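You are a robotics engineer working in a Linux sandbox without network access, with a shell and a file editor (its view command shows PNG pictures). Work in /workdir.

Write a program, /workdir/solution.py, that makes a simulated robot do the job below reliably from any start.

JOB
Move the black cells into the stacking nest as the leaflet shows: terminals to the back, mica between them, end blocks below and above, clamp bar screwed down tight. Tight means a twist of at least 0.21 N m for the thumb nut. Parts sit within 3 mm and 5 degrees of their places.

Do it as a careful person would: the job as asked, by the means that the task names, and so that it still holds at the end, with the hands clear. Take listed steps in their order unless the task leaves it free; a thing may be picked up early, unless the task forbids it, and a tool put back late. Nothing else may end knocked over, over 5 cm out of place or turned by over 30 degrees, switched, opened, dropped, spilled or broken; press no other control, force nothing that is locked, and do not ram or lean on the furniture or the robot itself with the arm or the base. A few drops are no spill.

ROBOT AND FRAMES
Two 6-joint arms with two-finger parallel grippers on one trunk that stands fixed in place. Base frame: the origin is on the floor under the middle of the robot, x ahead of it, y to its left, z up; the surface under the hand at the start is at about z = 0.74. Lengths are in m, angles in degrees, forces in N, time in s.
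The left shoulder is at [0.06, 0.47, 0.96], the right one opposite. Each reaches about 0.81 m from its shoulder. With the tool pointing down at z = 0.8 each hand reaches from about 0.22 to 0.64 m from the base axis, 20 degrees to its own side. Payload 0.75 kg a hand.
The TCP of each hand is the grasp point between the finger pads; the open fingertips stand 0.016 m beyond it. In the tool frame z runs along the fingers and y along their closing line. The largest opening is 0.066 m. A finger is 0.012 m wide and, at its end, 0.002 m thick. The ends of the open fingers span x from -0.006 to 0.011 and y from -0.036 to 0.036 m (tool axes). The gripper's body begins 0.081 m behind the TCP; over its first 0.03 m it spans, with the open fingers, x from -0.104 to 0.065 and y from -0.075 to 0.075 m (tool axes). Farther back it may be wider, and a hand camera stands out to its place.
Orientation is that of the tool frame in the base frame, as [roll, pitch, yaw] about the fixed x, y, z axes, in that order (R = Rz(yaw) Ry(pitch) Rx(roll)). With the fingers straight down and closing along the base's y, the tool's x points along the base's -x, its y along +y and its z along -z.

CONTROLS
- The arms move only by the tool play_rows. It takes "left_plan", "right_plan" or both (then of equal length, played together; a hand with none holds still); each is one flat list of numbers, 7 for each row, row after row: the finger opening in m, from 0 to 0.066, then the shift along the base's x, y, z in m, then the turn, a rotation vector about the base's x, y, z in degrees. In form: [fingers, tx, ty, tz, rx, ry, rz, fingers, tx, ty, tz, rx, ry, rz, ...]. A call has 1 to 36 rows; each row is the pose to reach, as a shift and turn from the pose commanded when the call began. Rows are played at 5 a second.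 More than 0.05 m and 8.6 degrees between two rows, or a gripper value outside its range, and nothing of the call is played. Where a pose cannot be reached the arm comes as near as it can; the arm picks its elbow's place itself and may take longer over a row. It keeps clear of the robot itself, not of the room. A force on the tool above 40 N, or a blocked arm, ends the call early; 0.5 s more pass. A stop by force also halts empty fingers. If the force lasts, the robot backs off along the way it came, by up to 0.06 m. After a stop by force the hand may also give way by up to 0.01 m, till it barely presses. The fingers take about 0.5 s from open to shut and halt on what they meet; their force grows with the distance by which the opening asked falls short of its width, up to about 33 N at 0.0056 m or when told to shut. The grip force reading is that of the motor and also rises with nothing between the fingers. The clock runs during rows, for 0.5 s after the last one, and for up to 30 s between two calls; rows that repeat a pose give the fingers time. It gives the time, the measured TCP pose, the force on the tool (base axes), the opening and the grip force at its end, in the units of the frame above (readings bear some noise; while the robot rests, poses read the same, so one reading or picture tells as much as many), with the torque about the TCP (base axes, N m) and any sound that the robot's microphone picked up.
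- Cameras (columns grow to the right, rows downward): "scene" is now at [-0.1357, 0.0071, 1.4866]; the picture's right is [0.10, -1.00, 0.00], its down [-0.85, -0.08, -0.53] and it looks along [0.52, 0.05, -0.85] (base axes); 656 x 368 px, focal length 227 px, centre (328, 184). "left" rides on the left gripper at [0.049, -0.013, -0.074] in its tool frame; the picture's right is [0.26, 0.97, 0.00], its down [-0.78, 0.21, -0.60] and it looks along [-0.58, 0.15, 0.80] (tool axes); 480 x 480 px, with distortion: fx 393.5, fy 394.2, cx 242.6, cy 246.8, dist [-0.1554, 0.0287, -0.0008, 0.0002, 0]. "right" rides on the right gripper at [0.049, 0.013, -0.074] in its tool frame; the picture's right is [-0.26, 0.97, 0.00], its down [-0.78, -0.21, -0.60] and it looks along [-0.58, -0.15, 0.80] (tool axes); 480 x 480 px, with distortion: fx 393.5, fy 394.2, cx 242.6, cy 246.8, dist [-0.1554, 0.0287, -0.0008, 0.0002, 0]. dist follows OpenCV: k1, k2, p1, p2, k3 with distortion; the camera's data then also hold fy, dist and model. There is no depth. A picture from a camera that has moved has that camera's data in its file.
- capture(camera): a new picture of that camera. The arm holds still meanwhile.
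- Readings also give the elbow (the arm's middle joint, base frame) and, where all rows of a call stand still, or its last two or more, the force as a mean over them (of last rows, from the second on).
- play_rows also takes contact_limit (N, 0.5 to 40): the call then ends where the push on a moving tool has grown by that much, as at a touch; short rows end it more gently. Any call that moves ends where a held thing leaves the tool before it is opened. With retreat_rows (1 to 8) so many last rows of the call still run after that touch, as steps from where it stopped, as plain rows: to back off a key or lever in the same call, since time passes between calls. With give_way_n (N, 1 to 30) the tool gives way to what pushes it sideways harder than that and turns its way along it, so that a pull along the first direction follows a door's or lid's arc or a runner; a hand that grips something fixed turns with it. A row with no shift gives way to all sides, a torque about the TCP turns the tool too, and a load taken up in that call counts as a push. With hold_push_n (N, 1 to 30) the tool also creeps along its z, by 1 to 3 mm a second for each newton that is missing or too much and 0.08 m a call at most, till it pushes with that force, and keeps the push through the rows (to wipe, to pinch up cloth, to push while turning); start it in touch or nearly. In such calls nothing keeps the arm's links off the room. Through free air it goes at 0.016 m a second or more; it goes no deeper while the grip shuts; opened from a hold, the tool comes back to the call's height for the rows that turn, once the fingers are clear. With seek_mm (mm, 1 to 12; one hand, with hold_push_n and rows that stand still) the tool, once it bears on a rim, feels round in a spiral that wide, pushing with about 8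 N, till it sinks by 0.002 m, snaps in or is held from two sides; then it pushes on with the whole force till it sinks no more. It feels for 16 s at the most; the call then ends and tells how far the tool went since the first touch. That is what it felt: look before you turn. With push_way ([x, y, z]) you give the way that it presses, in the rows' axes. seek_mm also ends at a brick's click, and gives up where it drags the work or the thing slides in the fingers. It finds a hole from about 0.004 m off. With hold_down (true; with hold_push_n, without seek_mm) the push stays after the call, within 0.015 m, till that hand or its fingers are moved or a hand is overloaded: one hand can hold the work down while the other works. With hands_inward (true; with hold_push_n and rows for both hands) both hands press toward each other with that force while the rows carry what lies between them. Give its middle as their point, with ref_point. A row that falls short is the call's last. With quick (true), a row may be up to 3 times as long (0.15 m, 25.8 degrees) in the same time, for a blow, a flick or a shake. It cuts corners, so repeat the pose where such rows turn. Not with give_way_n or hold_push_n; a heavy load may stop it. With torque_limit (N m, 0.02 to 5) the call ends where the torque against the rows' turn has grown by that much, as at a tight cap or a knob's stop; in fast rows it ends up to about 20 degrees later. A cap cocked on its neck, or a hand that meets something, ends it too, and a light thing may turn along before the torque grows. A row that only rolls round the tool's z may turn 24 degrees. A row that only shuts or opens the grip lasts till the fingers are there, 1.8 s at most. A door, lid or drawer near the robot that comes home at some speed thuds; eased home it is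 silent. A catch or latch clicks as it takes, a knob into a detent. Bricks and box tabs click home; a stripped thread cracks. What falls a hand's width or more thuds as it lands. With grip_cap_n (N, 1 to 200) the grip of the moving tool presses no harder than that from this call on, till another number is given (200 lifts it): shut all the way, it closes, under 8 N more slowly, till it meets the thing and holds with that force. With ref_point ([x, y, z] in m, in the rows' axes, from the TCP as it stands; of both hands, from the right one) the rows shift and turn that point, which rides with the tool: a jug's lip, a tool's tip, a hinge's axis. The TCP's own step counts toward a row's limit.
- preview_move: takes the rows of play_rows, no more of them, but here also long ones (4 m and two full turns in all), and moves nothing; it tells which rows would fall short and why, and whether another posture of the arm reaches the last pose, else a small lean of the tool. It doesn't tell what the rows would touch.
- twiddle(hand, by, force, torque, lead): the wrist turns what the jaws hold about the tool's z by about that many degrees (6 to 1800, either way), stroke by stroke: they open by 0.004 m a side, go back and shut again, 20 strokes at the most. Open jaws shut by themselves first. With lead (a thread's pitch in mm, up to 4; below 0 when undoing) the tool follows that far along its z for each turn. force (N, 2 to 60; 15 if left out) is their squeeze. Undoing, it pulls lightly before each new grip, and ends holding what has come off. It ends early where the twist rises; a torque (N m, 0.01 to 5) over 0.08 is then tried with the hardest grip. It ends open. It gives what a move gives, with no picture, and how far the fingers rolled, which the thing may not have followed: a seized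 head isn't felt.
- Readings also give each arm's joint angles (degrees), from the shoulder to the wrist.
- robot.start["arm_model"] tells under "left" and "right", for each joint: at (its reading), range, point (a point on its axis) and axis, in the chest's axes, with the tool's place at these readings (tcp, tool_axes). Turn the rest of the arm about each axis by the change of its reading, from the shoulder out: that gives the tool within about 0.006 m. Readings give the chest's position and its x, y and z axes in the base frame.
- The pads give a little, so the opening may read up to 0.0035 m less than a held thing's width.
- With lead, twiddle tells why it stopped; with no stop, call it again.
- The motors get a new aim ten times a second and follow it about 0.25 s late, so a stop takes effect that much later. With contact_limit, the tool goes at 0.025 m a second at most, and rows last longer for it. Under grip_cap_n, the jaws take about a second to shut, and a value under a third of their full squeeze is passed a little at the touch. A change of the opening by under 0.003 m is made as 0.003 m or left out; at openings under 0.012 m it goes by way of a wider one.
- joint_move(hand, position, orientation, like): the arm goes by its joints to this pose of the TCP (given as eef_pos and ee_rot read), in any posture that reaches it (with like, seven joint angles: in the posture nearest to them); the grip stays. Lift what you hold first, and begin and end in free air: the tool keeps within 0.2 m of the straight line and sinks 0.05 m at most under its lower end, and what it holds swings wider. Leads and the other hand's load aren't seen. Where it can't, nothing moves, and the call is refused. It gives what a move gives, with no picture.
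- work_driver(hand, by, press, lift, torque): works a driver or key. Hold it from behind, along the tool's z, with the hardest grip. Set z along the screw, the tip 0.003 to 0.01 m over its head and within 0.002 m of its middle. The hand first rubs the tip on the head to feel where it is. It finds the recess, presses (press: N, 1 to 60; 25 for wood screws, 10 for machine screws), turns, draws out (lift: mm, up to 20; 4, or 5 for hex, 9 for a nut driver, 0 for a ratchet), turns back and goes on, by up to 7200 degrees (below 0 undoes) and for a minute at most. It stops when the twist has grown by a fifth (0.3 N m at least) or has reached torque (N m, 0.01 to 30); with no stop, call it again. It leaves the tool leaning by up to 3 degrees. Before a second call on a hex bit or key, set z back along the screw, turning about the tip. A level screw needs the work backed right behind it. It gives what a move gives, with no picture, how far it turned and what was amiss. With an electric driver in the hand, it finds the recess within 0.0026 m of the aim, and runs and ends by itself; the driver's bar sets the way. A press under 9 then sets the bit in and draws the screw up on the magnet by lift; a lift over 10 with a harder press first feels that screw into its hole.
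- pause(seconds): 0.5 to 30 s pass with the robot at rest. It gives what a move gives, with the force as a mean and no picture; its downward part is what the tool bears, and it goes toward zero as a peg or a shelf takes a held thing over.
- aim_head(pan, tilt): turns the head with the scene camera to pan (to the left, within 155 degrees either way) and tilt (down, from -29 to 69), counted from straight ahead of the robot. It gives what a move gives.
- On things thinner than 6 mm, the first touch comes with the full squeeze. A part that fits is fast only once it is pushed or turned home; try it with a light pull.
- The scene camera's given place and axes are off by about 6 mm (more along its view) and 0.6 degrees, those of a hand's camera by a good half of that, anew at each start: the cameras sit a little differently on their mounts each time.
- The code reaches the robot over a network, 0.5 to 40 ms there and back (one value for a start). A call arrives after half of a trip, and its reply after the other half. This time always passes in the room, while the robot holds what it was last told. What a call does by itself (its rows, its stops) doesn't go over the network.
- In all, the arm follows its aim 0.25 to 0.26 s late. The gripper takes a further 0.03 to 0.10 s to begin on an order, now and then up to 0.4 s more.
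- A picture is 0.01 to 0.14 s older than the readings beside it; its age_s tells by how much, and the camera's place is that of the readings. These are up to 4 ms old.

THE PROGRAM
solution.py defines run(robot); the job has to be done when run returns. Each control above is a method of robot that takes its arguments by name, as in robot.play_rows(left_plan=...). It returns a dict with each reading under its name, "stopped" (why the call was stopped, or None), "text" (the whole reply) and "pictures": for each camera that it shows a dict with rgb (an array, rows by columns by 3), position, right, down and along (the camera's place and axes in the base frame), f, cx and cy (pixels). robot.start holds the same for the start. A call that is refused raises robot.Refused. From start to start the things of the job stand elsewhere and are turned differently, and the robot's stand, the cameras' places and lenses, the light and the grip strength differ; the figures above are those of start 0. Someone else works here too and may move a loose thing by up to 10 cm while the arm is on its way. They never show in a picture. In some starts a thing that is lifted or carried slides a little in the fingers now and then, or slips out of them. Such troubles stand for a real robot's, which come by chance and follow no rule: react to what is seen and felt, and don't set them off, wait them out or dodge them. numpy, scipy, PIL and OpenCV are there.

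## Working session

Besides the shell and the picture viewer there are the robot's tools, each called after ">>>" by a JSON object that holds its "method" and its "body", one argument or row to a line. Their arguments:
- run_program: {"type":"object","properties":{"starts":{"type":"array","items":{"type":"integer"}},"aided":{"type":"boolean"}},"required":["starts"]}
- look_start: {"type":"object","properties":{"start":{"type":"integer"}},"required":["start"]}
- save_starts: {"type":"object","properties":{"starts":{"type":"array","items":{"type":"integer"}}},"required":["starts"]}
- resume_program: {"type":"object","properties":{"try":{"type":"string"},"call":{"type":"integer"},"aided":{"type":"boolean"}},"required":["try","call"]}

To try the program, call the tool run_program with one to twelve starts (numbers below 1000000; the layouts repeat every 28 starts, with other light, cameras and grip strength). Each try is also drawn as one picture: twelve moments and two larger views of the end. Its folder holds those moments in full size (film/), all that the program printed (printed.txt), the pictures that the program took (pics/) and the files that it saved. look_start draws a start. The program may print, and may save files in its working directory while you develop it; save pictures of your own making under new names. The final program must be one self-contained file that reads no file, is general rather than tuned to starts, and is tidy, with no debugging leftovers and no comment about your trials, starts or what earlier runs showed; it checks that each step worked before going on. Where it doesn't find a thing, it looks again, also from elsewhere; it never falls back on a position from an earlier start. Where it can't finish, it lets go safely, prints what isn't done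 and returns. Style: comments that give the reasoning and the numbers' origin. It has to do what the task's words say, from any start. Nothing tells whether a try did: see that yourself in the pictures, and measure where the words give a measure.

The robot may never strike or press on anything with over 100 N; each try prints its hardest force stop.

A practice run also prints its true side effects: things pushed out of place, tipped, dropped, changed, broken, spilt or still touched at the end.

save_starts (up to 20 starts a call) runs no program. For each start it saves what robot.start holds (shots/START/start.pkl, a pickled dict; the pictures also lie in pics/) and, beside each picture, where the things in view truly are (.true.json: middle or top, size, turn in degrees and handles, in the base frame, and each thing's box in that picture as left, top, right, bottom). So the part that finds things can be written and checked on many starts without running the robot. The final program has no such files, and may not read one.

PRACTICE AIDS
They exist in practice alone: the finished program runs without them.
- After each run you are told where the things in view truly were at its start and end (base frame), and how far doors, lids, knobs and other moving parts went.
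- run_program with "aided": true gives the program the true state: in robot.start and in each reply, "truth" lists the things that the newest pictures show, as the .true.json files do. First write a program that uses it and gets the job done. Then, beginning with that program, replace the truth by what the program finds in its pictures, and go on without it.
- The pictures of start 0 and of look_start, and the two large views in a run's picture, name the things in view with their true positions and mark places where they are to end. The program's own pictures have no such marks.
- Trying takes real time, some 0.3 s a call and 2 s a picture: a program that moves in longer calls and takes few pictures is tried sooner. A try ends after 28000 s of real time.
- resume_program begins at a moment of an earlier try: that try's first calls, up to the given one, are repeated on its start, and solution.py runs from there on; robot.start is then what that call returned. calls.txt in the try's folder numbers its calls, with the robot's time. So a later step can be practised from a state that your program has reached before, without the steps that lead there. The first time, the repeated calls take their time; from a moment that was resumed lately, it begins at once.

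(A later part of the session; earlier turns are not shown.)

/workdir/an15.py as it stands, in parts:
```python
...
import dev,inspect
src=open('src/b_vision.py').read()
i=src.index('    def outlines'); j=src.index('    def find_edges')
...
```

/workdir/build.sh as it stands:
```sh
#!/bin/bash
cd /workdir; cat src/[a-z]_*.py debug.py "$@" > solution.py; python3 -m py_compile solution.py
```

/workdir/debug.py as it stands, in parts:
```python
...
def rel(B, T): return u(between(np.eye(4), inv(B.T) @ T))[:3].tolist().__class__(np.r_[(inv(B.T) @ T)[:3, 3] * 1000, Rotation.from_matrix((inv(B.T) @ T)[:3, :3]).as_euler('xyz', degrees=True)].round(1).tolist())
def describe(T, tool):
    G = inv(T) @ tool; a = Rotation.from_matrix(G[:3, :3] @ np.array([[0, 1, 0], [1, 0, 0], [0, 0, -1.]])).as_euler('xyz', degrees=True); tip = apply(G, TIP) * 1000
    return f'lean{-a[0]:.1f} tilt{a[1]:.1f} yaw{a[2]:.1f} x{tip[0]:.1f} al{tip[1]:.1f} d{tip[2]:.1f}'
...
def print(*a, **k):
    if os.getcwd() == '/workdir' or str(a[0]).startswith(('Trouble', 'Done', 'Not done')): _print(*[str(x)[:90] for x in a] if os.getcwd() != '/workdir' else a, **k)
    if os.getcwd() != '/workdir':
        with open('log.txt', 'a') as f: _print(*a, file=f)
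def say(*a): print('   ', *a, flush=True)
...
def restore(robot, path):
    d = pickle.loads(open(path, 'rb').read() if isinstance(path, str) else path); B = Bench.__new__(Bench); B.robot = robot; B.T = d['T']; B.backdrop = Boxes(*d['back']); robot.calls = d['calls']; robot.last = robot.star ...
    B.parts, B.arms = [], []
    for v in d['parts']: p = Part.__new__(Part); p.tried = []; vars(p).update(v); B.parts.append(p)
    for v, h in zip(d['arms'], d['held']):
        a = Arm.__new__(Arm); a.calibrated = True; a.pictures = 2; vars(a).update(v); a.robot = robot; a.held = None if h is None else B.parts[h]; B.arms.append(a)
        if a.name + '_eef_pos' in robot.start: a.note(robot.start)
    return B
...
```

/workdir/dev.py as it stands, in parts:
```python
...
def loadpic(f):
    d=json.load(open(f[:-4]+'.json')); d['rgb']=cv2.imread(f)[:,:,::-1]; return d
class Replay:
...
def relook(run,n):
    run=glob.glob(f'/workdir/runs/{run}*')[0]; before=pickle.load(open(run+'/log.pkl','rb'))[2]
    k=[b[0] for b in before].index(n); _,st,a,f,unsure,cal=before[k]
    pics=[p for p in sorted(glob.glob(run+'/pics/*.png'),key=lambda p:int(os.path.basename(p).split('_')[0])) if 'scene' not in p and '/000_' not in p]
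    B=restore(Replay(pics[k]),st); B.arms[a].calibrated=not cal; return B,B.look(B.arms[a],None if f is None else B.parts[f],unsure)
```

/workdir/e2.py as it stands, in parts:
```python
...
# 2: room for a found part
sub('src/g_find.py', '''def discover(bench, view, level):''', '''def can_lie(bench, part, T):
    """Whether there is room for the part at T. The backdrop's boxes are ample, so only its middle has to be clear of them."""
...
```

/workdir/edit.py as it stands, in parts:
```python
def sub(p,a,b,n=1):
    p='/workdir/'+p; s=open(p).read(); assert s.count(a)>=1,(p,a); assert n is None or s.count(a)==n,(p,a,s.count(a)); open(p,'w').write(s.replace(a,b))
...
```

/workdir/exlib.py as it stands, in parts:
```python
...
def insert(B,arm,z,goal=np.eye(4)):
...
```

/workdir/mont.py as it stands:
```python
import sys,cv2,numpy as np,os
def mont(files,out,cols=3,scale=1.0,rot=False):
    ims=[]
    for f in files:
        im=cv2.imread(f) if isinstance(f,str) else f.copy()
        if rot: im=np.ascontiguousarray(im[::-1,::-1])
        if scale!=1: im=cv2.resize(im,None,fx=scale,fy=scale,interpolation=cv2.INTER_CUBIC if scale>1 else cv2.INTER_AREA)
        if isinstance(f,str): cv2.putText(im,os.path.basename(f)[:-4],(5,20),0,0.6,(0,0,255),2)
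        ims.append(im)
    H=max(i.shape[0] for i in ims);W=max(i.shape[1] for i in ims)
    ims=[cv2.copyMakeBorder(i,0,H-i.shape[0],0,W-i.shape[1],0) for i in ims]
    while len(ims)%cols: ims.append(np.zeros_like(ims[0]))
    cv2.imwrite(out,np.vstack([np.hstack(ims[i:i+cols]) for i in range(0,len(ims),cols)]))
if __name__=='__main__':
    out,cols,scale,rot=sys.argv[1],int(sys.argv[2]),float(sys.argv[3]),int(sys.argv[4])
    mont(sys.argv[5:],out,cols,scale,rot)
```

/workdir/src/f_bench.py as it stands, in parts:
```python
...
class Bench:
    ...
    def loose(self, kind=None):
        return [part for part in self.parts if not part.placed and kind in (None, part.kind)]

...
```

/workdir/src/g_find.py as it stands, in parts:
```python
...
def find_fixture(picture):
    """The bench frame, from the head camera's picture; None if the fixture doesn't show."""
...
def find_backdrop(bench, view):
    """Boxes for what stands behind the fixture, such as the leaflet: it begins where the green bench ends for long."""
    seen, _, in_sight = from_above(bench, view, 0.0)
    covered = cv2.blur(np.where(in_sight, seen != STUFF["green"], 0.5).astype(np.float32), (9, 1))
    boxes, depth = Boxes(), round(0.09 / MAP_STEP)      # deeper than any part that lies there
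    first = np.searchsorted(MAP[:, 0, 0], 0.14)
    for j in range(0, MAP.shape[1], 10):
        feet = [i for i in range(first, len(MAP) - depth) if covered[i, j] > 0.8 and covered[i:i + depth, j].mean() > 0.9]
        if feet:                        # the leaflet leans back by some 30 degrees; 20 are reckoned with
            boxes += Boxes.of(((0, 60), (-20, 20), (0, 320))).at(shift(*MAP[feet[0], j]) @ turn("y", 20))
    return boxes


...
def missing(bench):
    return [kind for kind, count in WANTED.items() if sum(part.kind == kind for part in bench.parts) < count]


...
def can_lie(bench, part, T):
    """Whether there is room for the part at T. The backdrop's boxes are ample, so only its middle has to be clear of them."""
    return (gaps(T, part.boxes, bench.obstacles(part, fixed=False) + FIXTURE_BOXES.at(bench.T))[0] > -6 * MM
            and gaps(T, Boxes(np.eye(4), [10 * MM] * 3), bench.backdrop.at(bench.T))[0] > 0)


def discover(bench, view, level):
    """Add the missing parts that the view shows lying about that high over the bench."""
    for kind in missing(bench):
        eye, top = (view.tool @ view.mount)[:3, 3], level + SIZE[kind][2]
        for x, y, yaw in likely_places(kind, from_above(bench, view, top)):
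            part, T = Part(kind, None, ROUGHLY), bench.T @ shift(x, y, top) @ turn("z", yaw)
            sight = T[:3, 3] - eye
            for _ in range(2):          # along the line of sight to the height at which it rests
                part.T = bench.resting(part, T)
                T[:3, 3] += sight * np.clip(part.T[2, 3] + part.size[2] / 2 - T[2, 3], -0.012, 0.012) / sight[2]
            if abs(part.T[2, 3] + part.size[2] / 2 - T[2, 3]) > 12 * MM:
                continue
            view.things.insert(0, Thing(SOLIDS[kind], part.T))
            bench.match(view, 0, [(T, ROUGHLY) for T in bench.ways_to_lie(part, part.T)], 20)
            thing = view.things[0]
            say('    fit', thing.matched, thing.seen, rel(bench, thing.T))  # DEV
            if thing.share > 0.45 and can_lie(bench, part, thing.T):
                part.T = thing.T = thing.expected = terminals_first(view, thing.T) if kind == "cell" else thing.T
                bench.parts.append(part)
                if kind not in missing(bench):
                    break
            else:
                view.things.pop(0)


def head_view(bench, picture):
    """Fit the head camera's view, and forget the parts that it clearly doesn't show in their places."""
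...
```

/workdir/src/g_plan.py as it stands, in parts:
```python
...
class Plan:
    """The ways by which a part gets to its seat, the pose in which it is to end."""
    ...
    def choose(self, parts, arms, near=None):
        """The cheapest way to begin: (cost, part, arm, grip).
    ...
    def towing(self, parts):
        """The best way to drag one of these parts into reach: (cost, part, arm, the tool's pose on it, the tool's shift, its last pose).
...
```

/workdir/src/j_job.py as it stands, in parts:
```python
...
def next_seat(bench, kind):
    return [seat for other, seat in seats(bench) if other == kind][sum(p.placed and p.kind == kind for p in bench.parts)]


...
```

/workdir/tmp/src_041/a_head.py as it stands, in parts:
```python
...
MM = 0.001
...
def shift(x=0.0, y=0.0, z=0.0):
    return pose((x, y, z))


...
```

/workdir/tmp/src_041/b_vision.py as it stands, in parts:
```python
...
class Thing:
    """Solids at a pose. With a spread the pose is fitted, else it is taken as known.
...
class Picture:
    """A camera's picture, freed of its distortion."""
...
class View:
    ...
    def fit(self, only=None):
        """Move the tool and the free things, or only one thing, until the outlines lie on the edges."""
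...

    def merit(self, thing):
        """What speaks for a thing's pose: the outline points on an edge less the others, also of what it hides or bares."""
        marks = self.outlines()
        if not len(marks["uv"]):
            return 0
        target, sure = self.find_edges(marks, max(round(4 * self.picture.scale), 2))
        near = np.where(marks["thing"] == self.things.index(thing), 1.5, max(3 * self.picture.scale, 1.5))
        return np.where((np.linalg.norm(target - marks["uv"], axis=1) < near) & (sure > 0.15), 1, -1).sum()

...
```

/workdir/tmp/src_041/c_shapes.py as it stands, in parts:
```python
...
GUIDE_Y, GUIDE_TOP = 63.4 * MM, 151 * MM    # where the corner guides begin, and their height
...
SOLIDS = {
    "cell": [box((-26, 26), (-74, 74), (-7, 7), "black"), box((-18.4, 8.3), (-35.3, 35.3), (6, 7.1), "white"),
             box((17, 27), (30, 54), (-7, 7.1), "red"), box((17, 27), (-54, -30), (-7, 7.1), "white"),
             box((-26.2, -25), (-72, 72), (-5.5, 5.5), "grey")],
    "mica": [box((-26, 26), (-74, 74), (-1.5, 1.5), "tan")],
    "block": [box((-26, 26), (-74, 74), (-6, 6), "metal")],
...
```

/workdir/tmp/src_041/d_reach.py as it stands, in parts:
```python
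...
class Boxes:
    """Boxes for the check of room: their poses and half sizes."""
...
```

View /workdir/tmp/m1.png

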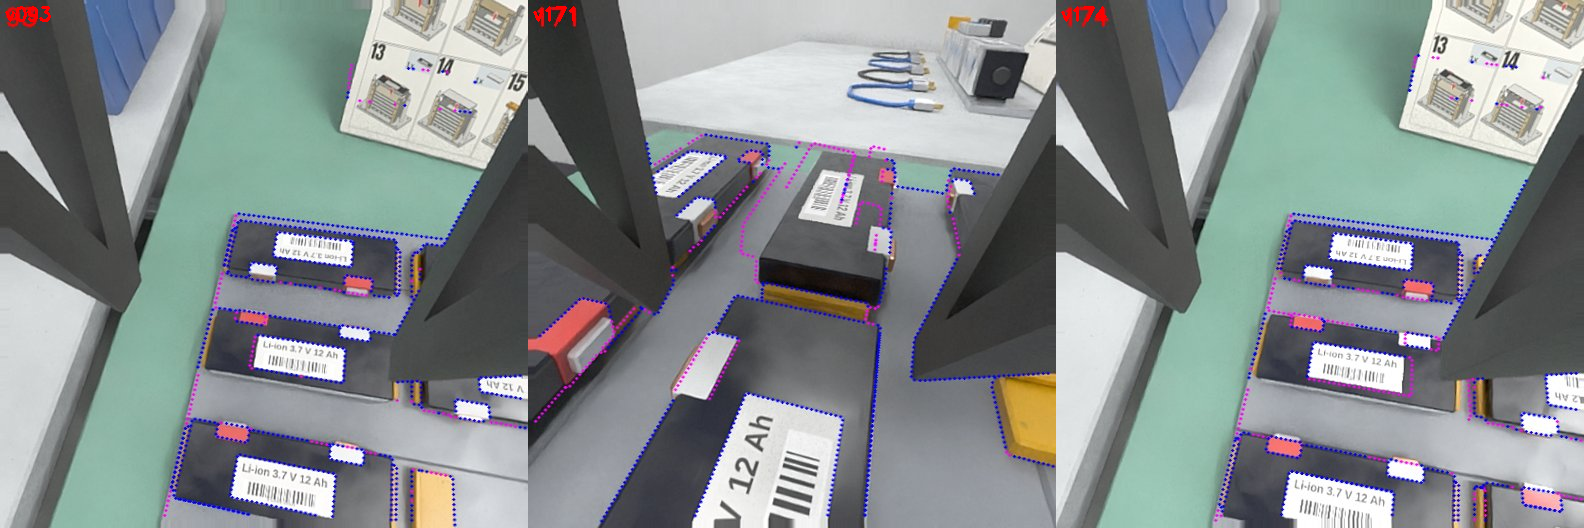

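```bash
cd /workdir && cat > e3.py <<'EOF'
from edit import *
sub('src/b_vision.py', '''    def merit(self, thing):
        """What speaks for a thing's pose: the outline points on an edge less the others, also of what it hides or bares."""''', '''    def merit(self, thing=None):
        """What speaks for the view as it is drawn: the outline points on an edge less the others; thing's have to be close."""''')
sub('src/b_vision.py', '''        near = np.where(marks["thing"] == self.things.index(thing), 1.5, max(3 * self.picture.scale, 1.5))''', '''        near = np.array([1.5 if other is thing else max(3 * self.picture.scale, 1.5) for other in self.things])[marks["thing"]]''')
sub('src/g_find.py', '''            view.things.insert(0, Thing(SOLIDS[kind], part.T))
''', '''            without = view.merit()
            view.things.insert(0, Thing(SOLIDS[kind], part.T))
''')
sub('src/g_find.py', '''            say('    fit', thing.matched, thing.seen, rel(bench, thing.T))  # DEV
''', '''            say('    fit', thing.matched, thing.seen, rel(bench, thing.T), 'gain', view.merit(thing) - without, can_lie(bench, part, thing.T))  # DEV
''')
sub('src/g_find.py', '((0, 60), (-20, 20), (0, 320))', '((0, 200), (-20, 20), (0, 320))')
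EOF
python3 e3.py; cat > t19.py <<'EOF'
from dev import *
import io, contextlib
runs=sorted(glob.glob('runs/039_*')+glob.glob('runs/041_*'))[int(sys.argv[1])::2]
for run in runs:
    pics=[p for p in sorted(glob.glob(run+'/pics/*scene.png'),key=lambda p:int(os.path.basename(p).split('_')[0])) if '/000_' not in p]
    picture=Picture(loadpic(pics[0]))
    B=Bench.__new__(Bench); B.arms=[]; B.parts=[]; B.backdrop=Boxes()
    out=io.StringIO()
    with contextlib.redirect_stdout(out):
        B.T=find_fixture(picture); view=head_view(B,picture)
        for _ in range(2):
            print('PASS')
            B.parts, view.things = [], view.fit().things[-1:]
            B.backdrop=find_backdrop(B,view); discover(B,view,8*MM)
    print(run,missing(B)); kind=None; row=[]
    for l in out.getvalue().split('PASS')[2].splitlines():
        w=l.split()
        if w and w[0]=='candidate': kind=w[1]
        if w and w[0]=='fit': row.append(f'{kind[0:2]} {w[1]}/{w[2]} g{w[-2]}{"" if w[-1]=="True" else "X"}')
    print('   ',' | '.join(row),flush=True)
EOF
(python3 t19.py 0 > tmp/a.txt &  python3 t19.py 1 > tmp/b.txt; wait); cat tmp/a.txt tmp/b.txt
```

```text
runs/039_start101 ['nut']
    ce 35/36 g50 | ce 89/92 g108 | ce 88/96 g84 | ce 67/78 g67 | ce 57/62 g78 | ce 48/50 g44 | mi 42/43 g57 | mi 45/45 g57 | mi 43/43 g59 | mi 40/40 g56 | mi 42/45 g55 | bl 41/49 g49 | bl 24/34 g31 | ba 54/61 g47 | nu 22/23 g24 | nu 1/3 g-2 | nu 3/8 g-4 | nu 0/1 g-1
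runs/039_start108 []
    ce 89/102 g94 | ce 89/97 g107 | ce 66/84 g63 | ce 83/95 g94 | ce 64/70 g78 | ce 66/75 g47 | mi 49/49 g72 | mi 59/59 g80 | mi 46/47 g69 | mi 57/57 g67 | mi 53/53 g69 | bl 50/60 g47 | bl 36/46 g42 | ba 65/72 g58 | nu 28/28 g29 | nu 29/29 g29
runs/039_start113 []
    ce 88/99 g93 | ce 90/92 g125 | ce 68/84 g83 | ce 85/99 g100 | ce 87/104 g99 | ce 49/60 g47 | mi 53/53 g72 | mi 56/57 g79 | mi 60/60 g82 | mi 57/57 g82 | mi 48/49 g68 | bl 34/61 g33 | bl 32/47 g38 | ba 62/76 g44 | nu 22/23 g25 | nu 29/29 g29
runs/039_start68 []
    ce 71/85 g89 | ce 64/78 g71 | ce 44/52 g68 | ce 60/77 g64 | ce 56/65 g62 | ce 54/59 g44 | mi 46/46 g66 | mi 48/48 g69 | mi 42/42 g58 | mi 42/42 g62 | mi 46/46 g69 | bl 42/50 g60 | bl 38/39 g39 | ba 65/68 g62 | nu 8/8 g8 | nu 14/14 g14
runs/039_start84 []
    ce 97/99 g124 | ce 88/96 g95 | ce 70/88 g75 | ce 46/60 g53 | ce 84/92 g110 | ce 53/61 g54 | mi 61/61 g84 | mi 58/58 g80 | mi 51/51 g75 | mi 59/59 g78 | mi 56/56 g76 | bl 39/49 g42 | bl 43/60 g50 | ba 42/74 g10 | nu 28/28 g28 | nu 23/25 g22
runs/039_start97 []
    ce 84/91 g96 | ce 84/93 g104 | ce 68/81 g74 | ce 46/57 g82 | ce 69/85 g78 | ce 48/54 g58 | mi 45/45 g55 | mi 55/56 g77 | mi 58/58 g81 | mi 51/51 g74 | mi 48/49 g63 | bl 43/43 g50 | bl 44/63 g48 | ba 50/72 g28 | nu 29/29 g29 | nu 27/27 g27
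runs/041_start141 []
    ce 92/94 g116 | ce 89/97 g102 | ce 82/94 g91 | ce 64/71 g78 | ce 75/92 g81 | ce 55/63 g63 | mi 58/58 g79 | mi 59/61 g78 | mi 52/53 g73 | mi 49/49 g69 | mi 48/48 g66 | bl 47/59 g59 | bl 28/45 g27 | ba 63/74 g52 | nu 29/29 g29 | nu 23/23 g27
runs/041_start148 []
    ce 65/78 g75 | ce 66/80 g72 | ce 66/81 g67 | ce 36/47 g51 | ce 58/64 g69 | ce 50/52 g64 | mi 50/50 g65 | mi 46/46 g63 | mi 51/51 g72 | mi 46/46 g65 | mi 47/48 g62 | bl 34/40 g30 | bl 47/47 g68 | ba 58/66 g50 | nu 30/30 g30 | nu 29/29 g29
runs/041_start153 []
    ce 80/87 g107 | ce 82/88 g102 | ce 51/61 g85 | ce 76/86 g87 | ce 72/83 g87 | ce 47/52 g48 | mi 44/44 g53 | mi 58/58 g84 | mi 58/58 g79 | mi 52/52 g74 | mi 53/53 g67 | bl 42/42 g44 | bl 43/62 g46 | ba 40/70 g10 | nu 28/28 g28 | nu 29/29 g29
runs/041_start155 []
    ce 100/108 g108 | ce 104/111 g128 | ce 65/69 g80 | ce 89/102 g91 | ce 75/81 g76 | ce 86/103 g99 | mi 61/61 g81 | mi 59/59 g85 | mi 50/50 g63 | mi 62/62 g94 | mi 57/57 g81 | bl 43/46 g41 | bl 41/63 g40 | ba 65/78 g54 | nu 23/23 g23 | nu 29/29 g29
runs/041_start158 []
    ce 88/97 g109 | ce 92/97 g110 | ce 54/60 g64 | ce 79/87 g105 | ce 79/90 g89 | ce 53/60 g40 | mi 60/60 g82 | mi 59/59 g85 | mi 56/56 g71 | mi 50/50 g73 | mi 56/56 g82 | bl 36/45 g31 | bl 50/52 g67 | ba 74/74 g70 | nu 28/29 g27 | nu 30/30 g30
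runs/041_start164 []
    ce 73/84 g79 | ce 74/79 g90 | ce 56/70 g63 | ce 29/29 g44 | ce 53/58 g67 | ce 38/43 g39 | mi 44/45 g59 | mi 45/45 g63 | mi 50/51 g67 | mi 48/49 g57 | mi 40/41 g53 | bl 48/52 g54 | bl 31/35 g35 | ba 60/60 g56 | nu 28/28 g29 | nu 29/29 g29
runs/039_start104 ['bar']
    ce 73/87 g77 | ce 81/93 g92 | ce 67/82 g68 | ce 49/60 g75 | ce 78/92 g87 | ce 47/56 g49 | mi 46/46 g63 | mi 43/44 g62 | mi 55/55 g78 | mi 50/50 g74 | mi 57/57 g81 | bl 25/43 g16 | bl 51/56 g69 | nu 29/30 g26 | nu 15/15 g15
runs/039_start110 []
    ce 96/108 g105 | ce 108/115 g134 | ce 86/101 g90 | ce 70/85 g89 | ce 96/108 g108 | ce 59/77 g32 | mi 59/64 g78 | mi 54/54 g73 | mi 52/52 g71 | mi 52/67 g52 | mi 57/57 g79 | bl 33/50 g34 | bl 56/56 g80 | ba 64/78 g50 | nu 29/29 g29 | nu 21/21 g21
runs/039_start66 []
    ce 104/107 g122 | ce 106/108 g123 | ce 67/73 g76 | ce 104/107 g107 | ce 103/109 g109 | ce 87/90 g74 | mi 59/59 g87 | mi 62/62 g93 | mi 54/55 g75 | mi 55/55 g79 | mi 59/60 g85 | bl 54/59 g76 | bl 37/47 g47 | ba 71/90 g52 | nu 24/26 g25 | nu 16/16 g16
runs/039_start71 []
    ce 78/90 g90 | ce 77/87 g103 | ce 66/83 g69 | ce 47/56 g63 | ce 59/68 g68 | ce 51/56 g59 | mi 56/56 g75 | mi 57/57 g79 | mi 38/44 g43 | mi 49/49 g65 | mi 48/48 g69 | bl 41/41 g42 | bl 48/55 g64 | ba 60/69 g51 | nu 30/30 g30 | nu 15/16 g14
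runs/039_start87 []
    ce 78/95 g84 | ce 49/63 g50 | ce 85/97 g92 | ce 66/84 g69 | ce 57/68 g70 | ce 49/54 g47 | mi 52/52 g70 | mi 47/49 g67 | mi 46/46 g66 | mi 42/43 g53 | mi 44/44 g57 | bl 38/38 g37 | bl 50/50 g71 | ba 63/64 g62 | nu 7/7 g7 | nu 28/28 g28
runs/039_start98 []
    ce 50/60 g61 | ce 62/77 g76 | ce 94/110 g93 | ce 61/79 g61 | ce 58/65 g71 | ce 40/49 g21 | mi 50/51 g66 | mi 44/45 g61 | mi 50/51 g68 | mi 50/50 g67 | mi 45/45 g62 | bl 28/37 g25 | bl 47/47 g70 | ba 55/66 g42 | nu 24/25 g25 | nu 30/30 g30
runs/041_start143 []
    ce 76/85 g98 | ce 69/81 g65 | ce 82/92 g88 | ce 47/53 g59 | ce 57/62 g76 | ce 50/56 g27 | mi 50/50 g69 | mi 52/52 g70 | mi 45/45 g65 | mi 45/45 g59 | mi 41/43 g56 | bl 26/41 g9 | bl 43/51 g57 | ba 52/64 g38 | nu 7/7 g7 | nu 29/29 g29
runs/041_start152 []
    ce 90/98 g117 | ce 84/97 g93 | ce 76/85 g90 | ce 55/61 g73 | ce 78/91 g99 | ce 49/57 g60 | mi 54/54 g75 | mi 48/48 g68 | mi 48/49 g67 | mi 58/58 g82 | mi 53/53 g70 | bl 37/55 g49 | bl 26/43 g9 | ba 69/76 g62 | nu 20/20 g20 | nu 11/11 g10
runs/041_start154 []
    ce 61/75 g68 | ce 65/74 g73 | ce 58/72 g57 | ce 33/37 g44 | ce 56/59 g75 | ce 47/53 g29 | mi 48/49 g66 | mi 44/44 g60 | mi 49/49 g68 | mi 44/44 g61 | mi 41/41 g55 | bl 30/34 g30 | bl 44/45 g62 | ba 62/63 g61 | nu 26/26 g27 | nu 30/30 g30
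runs/041_start157 ['nut']
    ce 96/100 g130 | ce 95/102 g110 | ce 96/103 g106 | ce 74/102 g71 | ce 98/106 g110 | ce 59/67 g61 | mi 60/60 g86 | mi 58/58 g81 | mi 54/54 g74 | mi 57/57 g78 | mi 59/59 g87 | bl 37/63 g35 | bl 35/48 g42 | ba 63/80 g44 | nu 20/21 g23 | nu 2/9 g-1
runs/041_start160 []
    ce 102/108 g123 | ce 98/103 g110 | ce 106/109 g148 | ce 55/67 g93 | ce 67/74 g84 | ce 87/103 g104 | mi 61/61 g87 | mi 68/69 g100 | mi 58/58 g86 | mi 70/70 g96 | mi 58/58 g82 | bl 43/51 g45 | bl 51/67 g61 | ba 63/95 g31 | nu 30/30 g30 | nu 29/29 g29
runs/041_start166 []
    ce 77/81 g101 | ce 74/85 g78 | ce 65/77 g72 | ce 48/59 g66 | ce 52/58 g53 | ce 55/64 g68 | mi 45/45 g63 | mi 49/53 g68 | mi 44/44 g62 | mi 54/54 g72 | mi 48/49 g70 | bl 29/40 g32 | bl 48/48 g66 | ba 51/68 g30 | nu 29/29 g29 | nu 13/13 g13
```

```bash
cd /workdir && ls runs/043_start148/pics | grep png | head -5; python3 - <<'EOF'
from edit import *
sub('src/g_find.py', '''            if thing.share > 0.45 and can_lie(bench, part, thing.T):''', '''            # A copy on top of a known part also fits fairly well, but it explains no more of the picture than that did.
            if thing.share > 0.45 and view.merit(thing) > without + 3 and can_lie(bench, part, thing.T):''')
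sub('dev.py', '''    B=restore(Replay(pics[k]),st);''', '''    pics=pics[len(pics)-len(before):]
    B=restore(Replay(pics[k]),st);''')
EOF
python3 - <<'EOF'
from dev import *
B,v=relook('043_start148',92); print(missing(B))
for level in (8*MM,34*MM,GUIDE_TOP): discover(B,v,level)
print(missing(B))
B,v=relook('043_start148',42); print(missing(B))
pic=Picture(loadpic(sorted(glob.glob('runs/043_start148/pics/*scene.png'))[1])); v=head_view(B,pic); B.backdrop=find_backdrop(B,v)
B,v2=(lambda b:(B,b))(relook('043_start148',42)[1])
for level in (8*MM,22*MM,GUIDE_TOP): discover(B,v2,level)
print(missing(B))
EOF
```

```text
025_right.png
028_right.png
031_right.png
035_right.png
039_right.png
  look0 c289 left fix 198/215 d=[-0.3  0.5 -0.6  0.1 -0.1 -0.1]
['cell']
      candidate cell [ -7. 387.] 0 -0.05
        fit 100 111 [-16.3, 380.0, 37.0, 1.2, 4.3, 0.7] gain -18 True
      candidate cell [-97. 378.] 0 -0.08
        fit 121 148 [-101.3, 379.1, 33.7, -3.3, 5.9, -1.5] gain -38 False
      candidate cell [ 95. 387.] 0 -0.14
        fit 97 126 [71.2, 379.8, 35.3, -1.0, -3.3, -179.5] gain -29 True
      candidate cell [-25. 381.] 0 -0.09
        fit 100 111 [-16.7, 379.9, 37.5, 1.0, 4.5, 0.6] gain -18 True
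['cell']
  look1 c135 left fix 105/123 d=[-0.1  0.6  0.4 -0.  -0.1 -0. ]
['block']
      head cell [-97.3, 207.2, 22.5, 0.2, 1.4, 0.1] 69 82
      head cell [-97.1, 380.0, 22.2, 0.1, 1.9, 0.1] 70 84
      head cell [-7.5, 380.4, 23.5, 0.6, 2.1, -0.0] 61 81
      head cell [83.1, 206.8, 23.6, -0.3, 1.3, -0.1] 15 66
      head cell [-8.0, 206.7, 23.1, -0.2, -3.1, -180.0] 58 60
      head cell [83.3, 380.7, 22.1, -0.5, 0.4, -179.8] 50 55
      head mica [39.1, -213.0, 11.7, -0.3, 1.7, 5.0] 49 50
      head mica [-140.4, -387.3, 11.2, 0.4, 0.2, 1.2] 49 50
      head mica [-58.9, -215.8, 11.2, 0.3, 0.5, 0.7] 50 51
      head mica [21.0, -379.8, 11.5, 0.6, -1.6, 177.2] 45 45
      head mica [-55.5, -380.6, 11.4, 0.4, -1.4, 179.1] 47 47
      head block [171.2, -210.7, 10.7, 0.5, -13.8, 177.4] 0 38
      head bar [-107.1, -0.1, 6.4, 0.2, 0.0, 0.0] 58 65
      head nut [-175.1, 86.1, 9.1, -0.2, 0.2, -0.4] 29 29
      head nut [-163.4, -25.2, 8.4, 0.0, 0.1, 0.6] 29 29
  look2 c135 left fix 105/123 d=[-0.1  0.6  0.4 -0.  -0.1 -0. ]
      candidate cell [ 86. 384.] 0 -0.04
        fit 129 198 [81.9, 378.7, 32.0, 3.5, 1.5, -179.4] gain -138 False
      candidate cell [338. 126.] 130 -0.06
        fit 16 56 [348.5, 118.3, 7.2, -0.4, 0.4, -48.8] gain -30 False
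      candidate cell [ 50. 171.] 90 -0.1
        fit 21 64 [52.5, 182.0, 30.6, -8.4, 0.1, -90.0] gain -90 True
      candidate block [332. 171.] 175 0.39
        fit 8 18 [336.5, 169.6, 5.8, 0.5, 0.2, 177.3] gain -5 False
      candidate block [248. 231.] 170 0.31
        fit 34 57 [258.8, 223.7, 6.2, -0.3, -0.2, 167.6] gain 12 False
      candidate block [317. 339.] 85 0.3
        fit 28 47 [328.5, 342.9, 6.3, 0.3, -0.0, 91.8] gain 5 False
      candidate block [284. 153.] 70 0.27
        fit 12 30 [293.2, 153.7, 6.2, -1.4, 0.6, 75.3] gain -5 False
      candidate block [335. 294.] 0 0.27
        fit 19 32 [343.1, 295.5, 6.0, -0.5, 0.0, 1.9] gain 7 False
      candidate block [287. 210.] 100 0.25
        fit 10 47 [292.5, 209.0, 5.9, 0.4, 0.0, 99.6] gain -31 False
      candidate cell [ 44. 183.] 95 -0.01
        fit 15 59 [52.1, 180.0, 30.2, -11.4, 0.5, -86.8] gain -84 True
      candidate cell [332. 135.] 120 -0.02
        fit 10 61 [342.7, 127.2, 6.8, 0.7, -0.1, 123.4] gain -41 False
      candidate block [332. 177.] 175 0.35
        fit 4 12 [343.6, 171.0, 6.0, 0.4, 0.3, 177.2] gain -6 False
      candidate block [239. 231.] 170 0.31
        fit 34 58 [258.8, 224.8, 6.4, -0.4, -0.6, 167.6] gain 15 False
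      candidate block [308. 336.] 85 0.3
        fit 17 44 [329.3, 338.0, 6.4, 0.8, 0.0, 86.5] gain -12 False
      candidate block [287. 153.] 70 0.21
        fit 9 25 [291.4, 144.8, 5.9, -1.8, 0.3, 72.5] gain -8 False
      candidate block [287. 234.] 85 0.21
        fit 19 43 [306.9, 218.5, 6.7, -0.7, -0.3, 78.0] gain -5 False
      candidate block [ 32. 207.] 35 0.2
        fit 7 38 [32.8, 208.8, 31.5, 7.5, 10.3, 36.7] gain -105 True
      candidate cell [263. 207.] 140 -0.09
      candidate block [209. 315.] 85 0.29
      candidate block [224. 219.] 70 0.27
      candidate block [206. 270.] 175 0.26
      candidate block [284. 411.] 0 0.24
['cell', 'block']
```

```bash
cd /workdir && cat > t20.py <<'EOF'
from dev import *
B=restore(Replay(None),sorted(glob.glob('runs/041_start143/ck*.pkl'),key=lambda p:int(p.split('ck')[1][:-4]))[0])
for a in B.arms: a.error[:]=0
nut=[p for p in B.loose('nut') if rel(B,p.T)[0]>0][0]; print(rel(B,nut.T),B.T[:3,3])
plan=Plan(B,'nut',next_seat(B,'nut'))
for x,y in ((175,0),(190,-30),(200,30),(185,-60),(205,-90),(120,0),(100,0)):
    nut.T=B.T@shift(x*MM,y*MM,9*MM); plan.spot_costs={}
    t0=time.time(); c=plan.choose([nut],B.arms)[0]; t1=time.time()
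    r=plan.towing([nut]); print(x,y,round(c,1),'tow',round(r[0],1),r[2] and (r[2].name,describe(np.eye(4),r[3]),r[4]*1000,rel(B,r[5])),round(t1-t0),round(time.time()-t1))
EOF
python3 t20.py
```

```text
[100.4, 53.3, 9.6, -0.1, -0.1, -0.0] [0.5 0.  0.7]
175 0 inf tow inf None 0 0
190 -30 inf tow inf None 0 0
200 30 inf tow inf None 0 0
185 -60 inf tow inf None 0 0
205 -90 inf tow inf None 0 0
120 0 0.5 tow 1.4 ('left', 'lean30.0 tilt0.0 yaw52.7 x-0.0 al-0.0 d9.0', array([15.5, 58. ,  0. ]), [135.1, 58.1, 9.0, 0.0, 0.0, -13.9]) 0 2
100 0 0.4 tow 0.8 ('left', 'lean25.0 tilt-0.0 yaw51.6 x0.0 al-0.0 d9.0', array([30., 52.,  0.]), [129.7, 52.2, 9.0, 0.0, 0.0, -28.2]) 0 1
```

```bash
cd /workdir && ./build.sh && rm -rf tmp/src_044 && cp -r src tmp/src_044 && tail -3 solution.py
```

```text
    for p, t in zip(B.parts, TT):
        if t['tilt'] > 1: p.T = B.resting(p, p.T)
    return B
```

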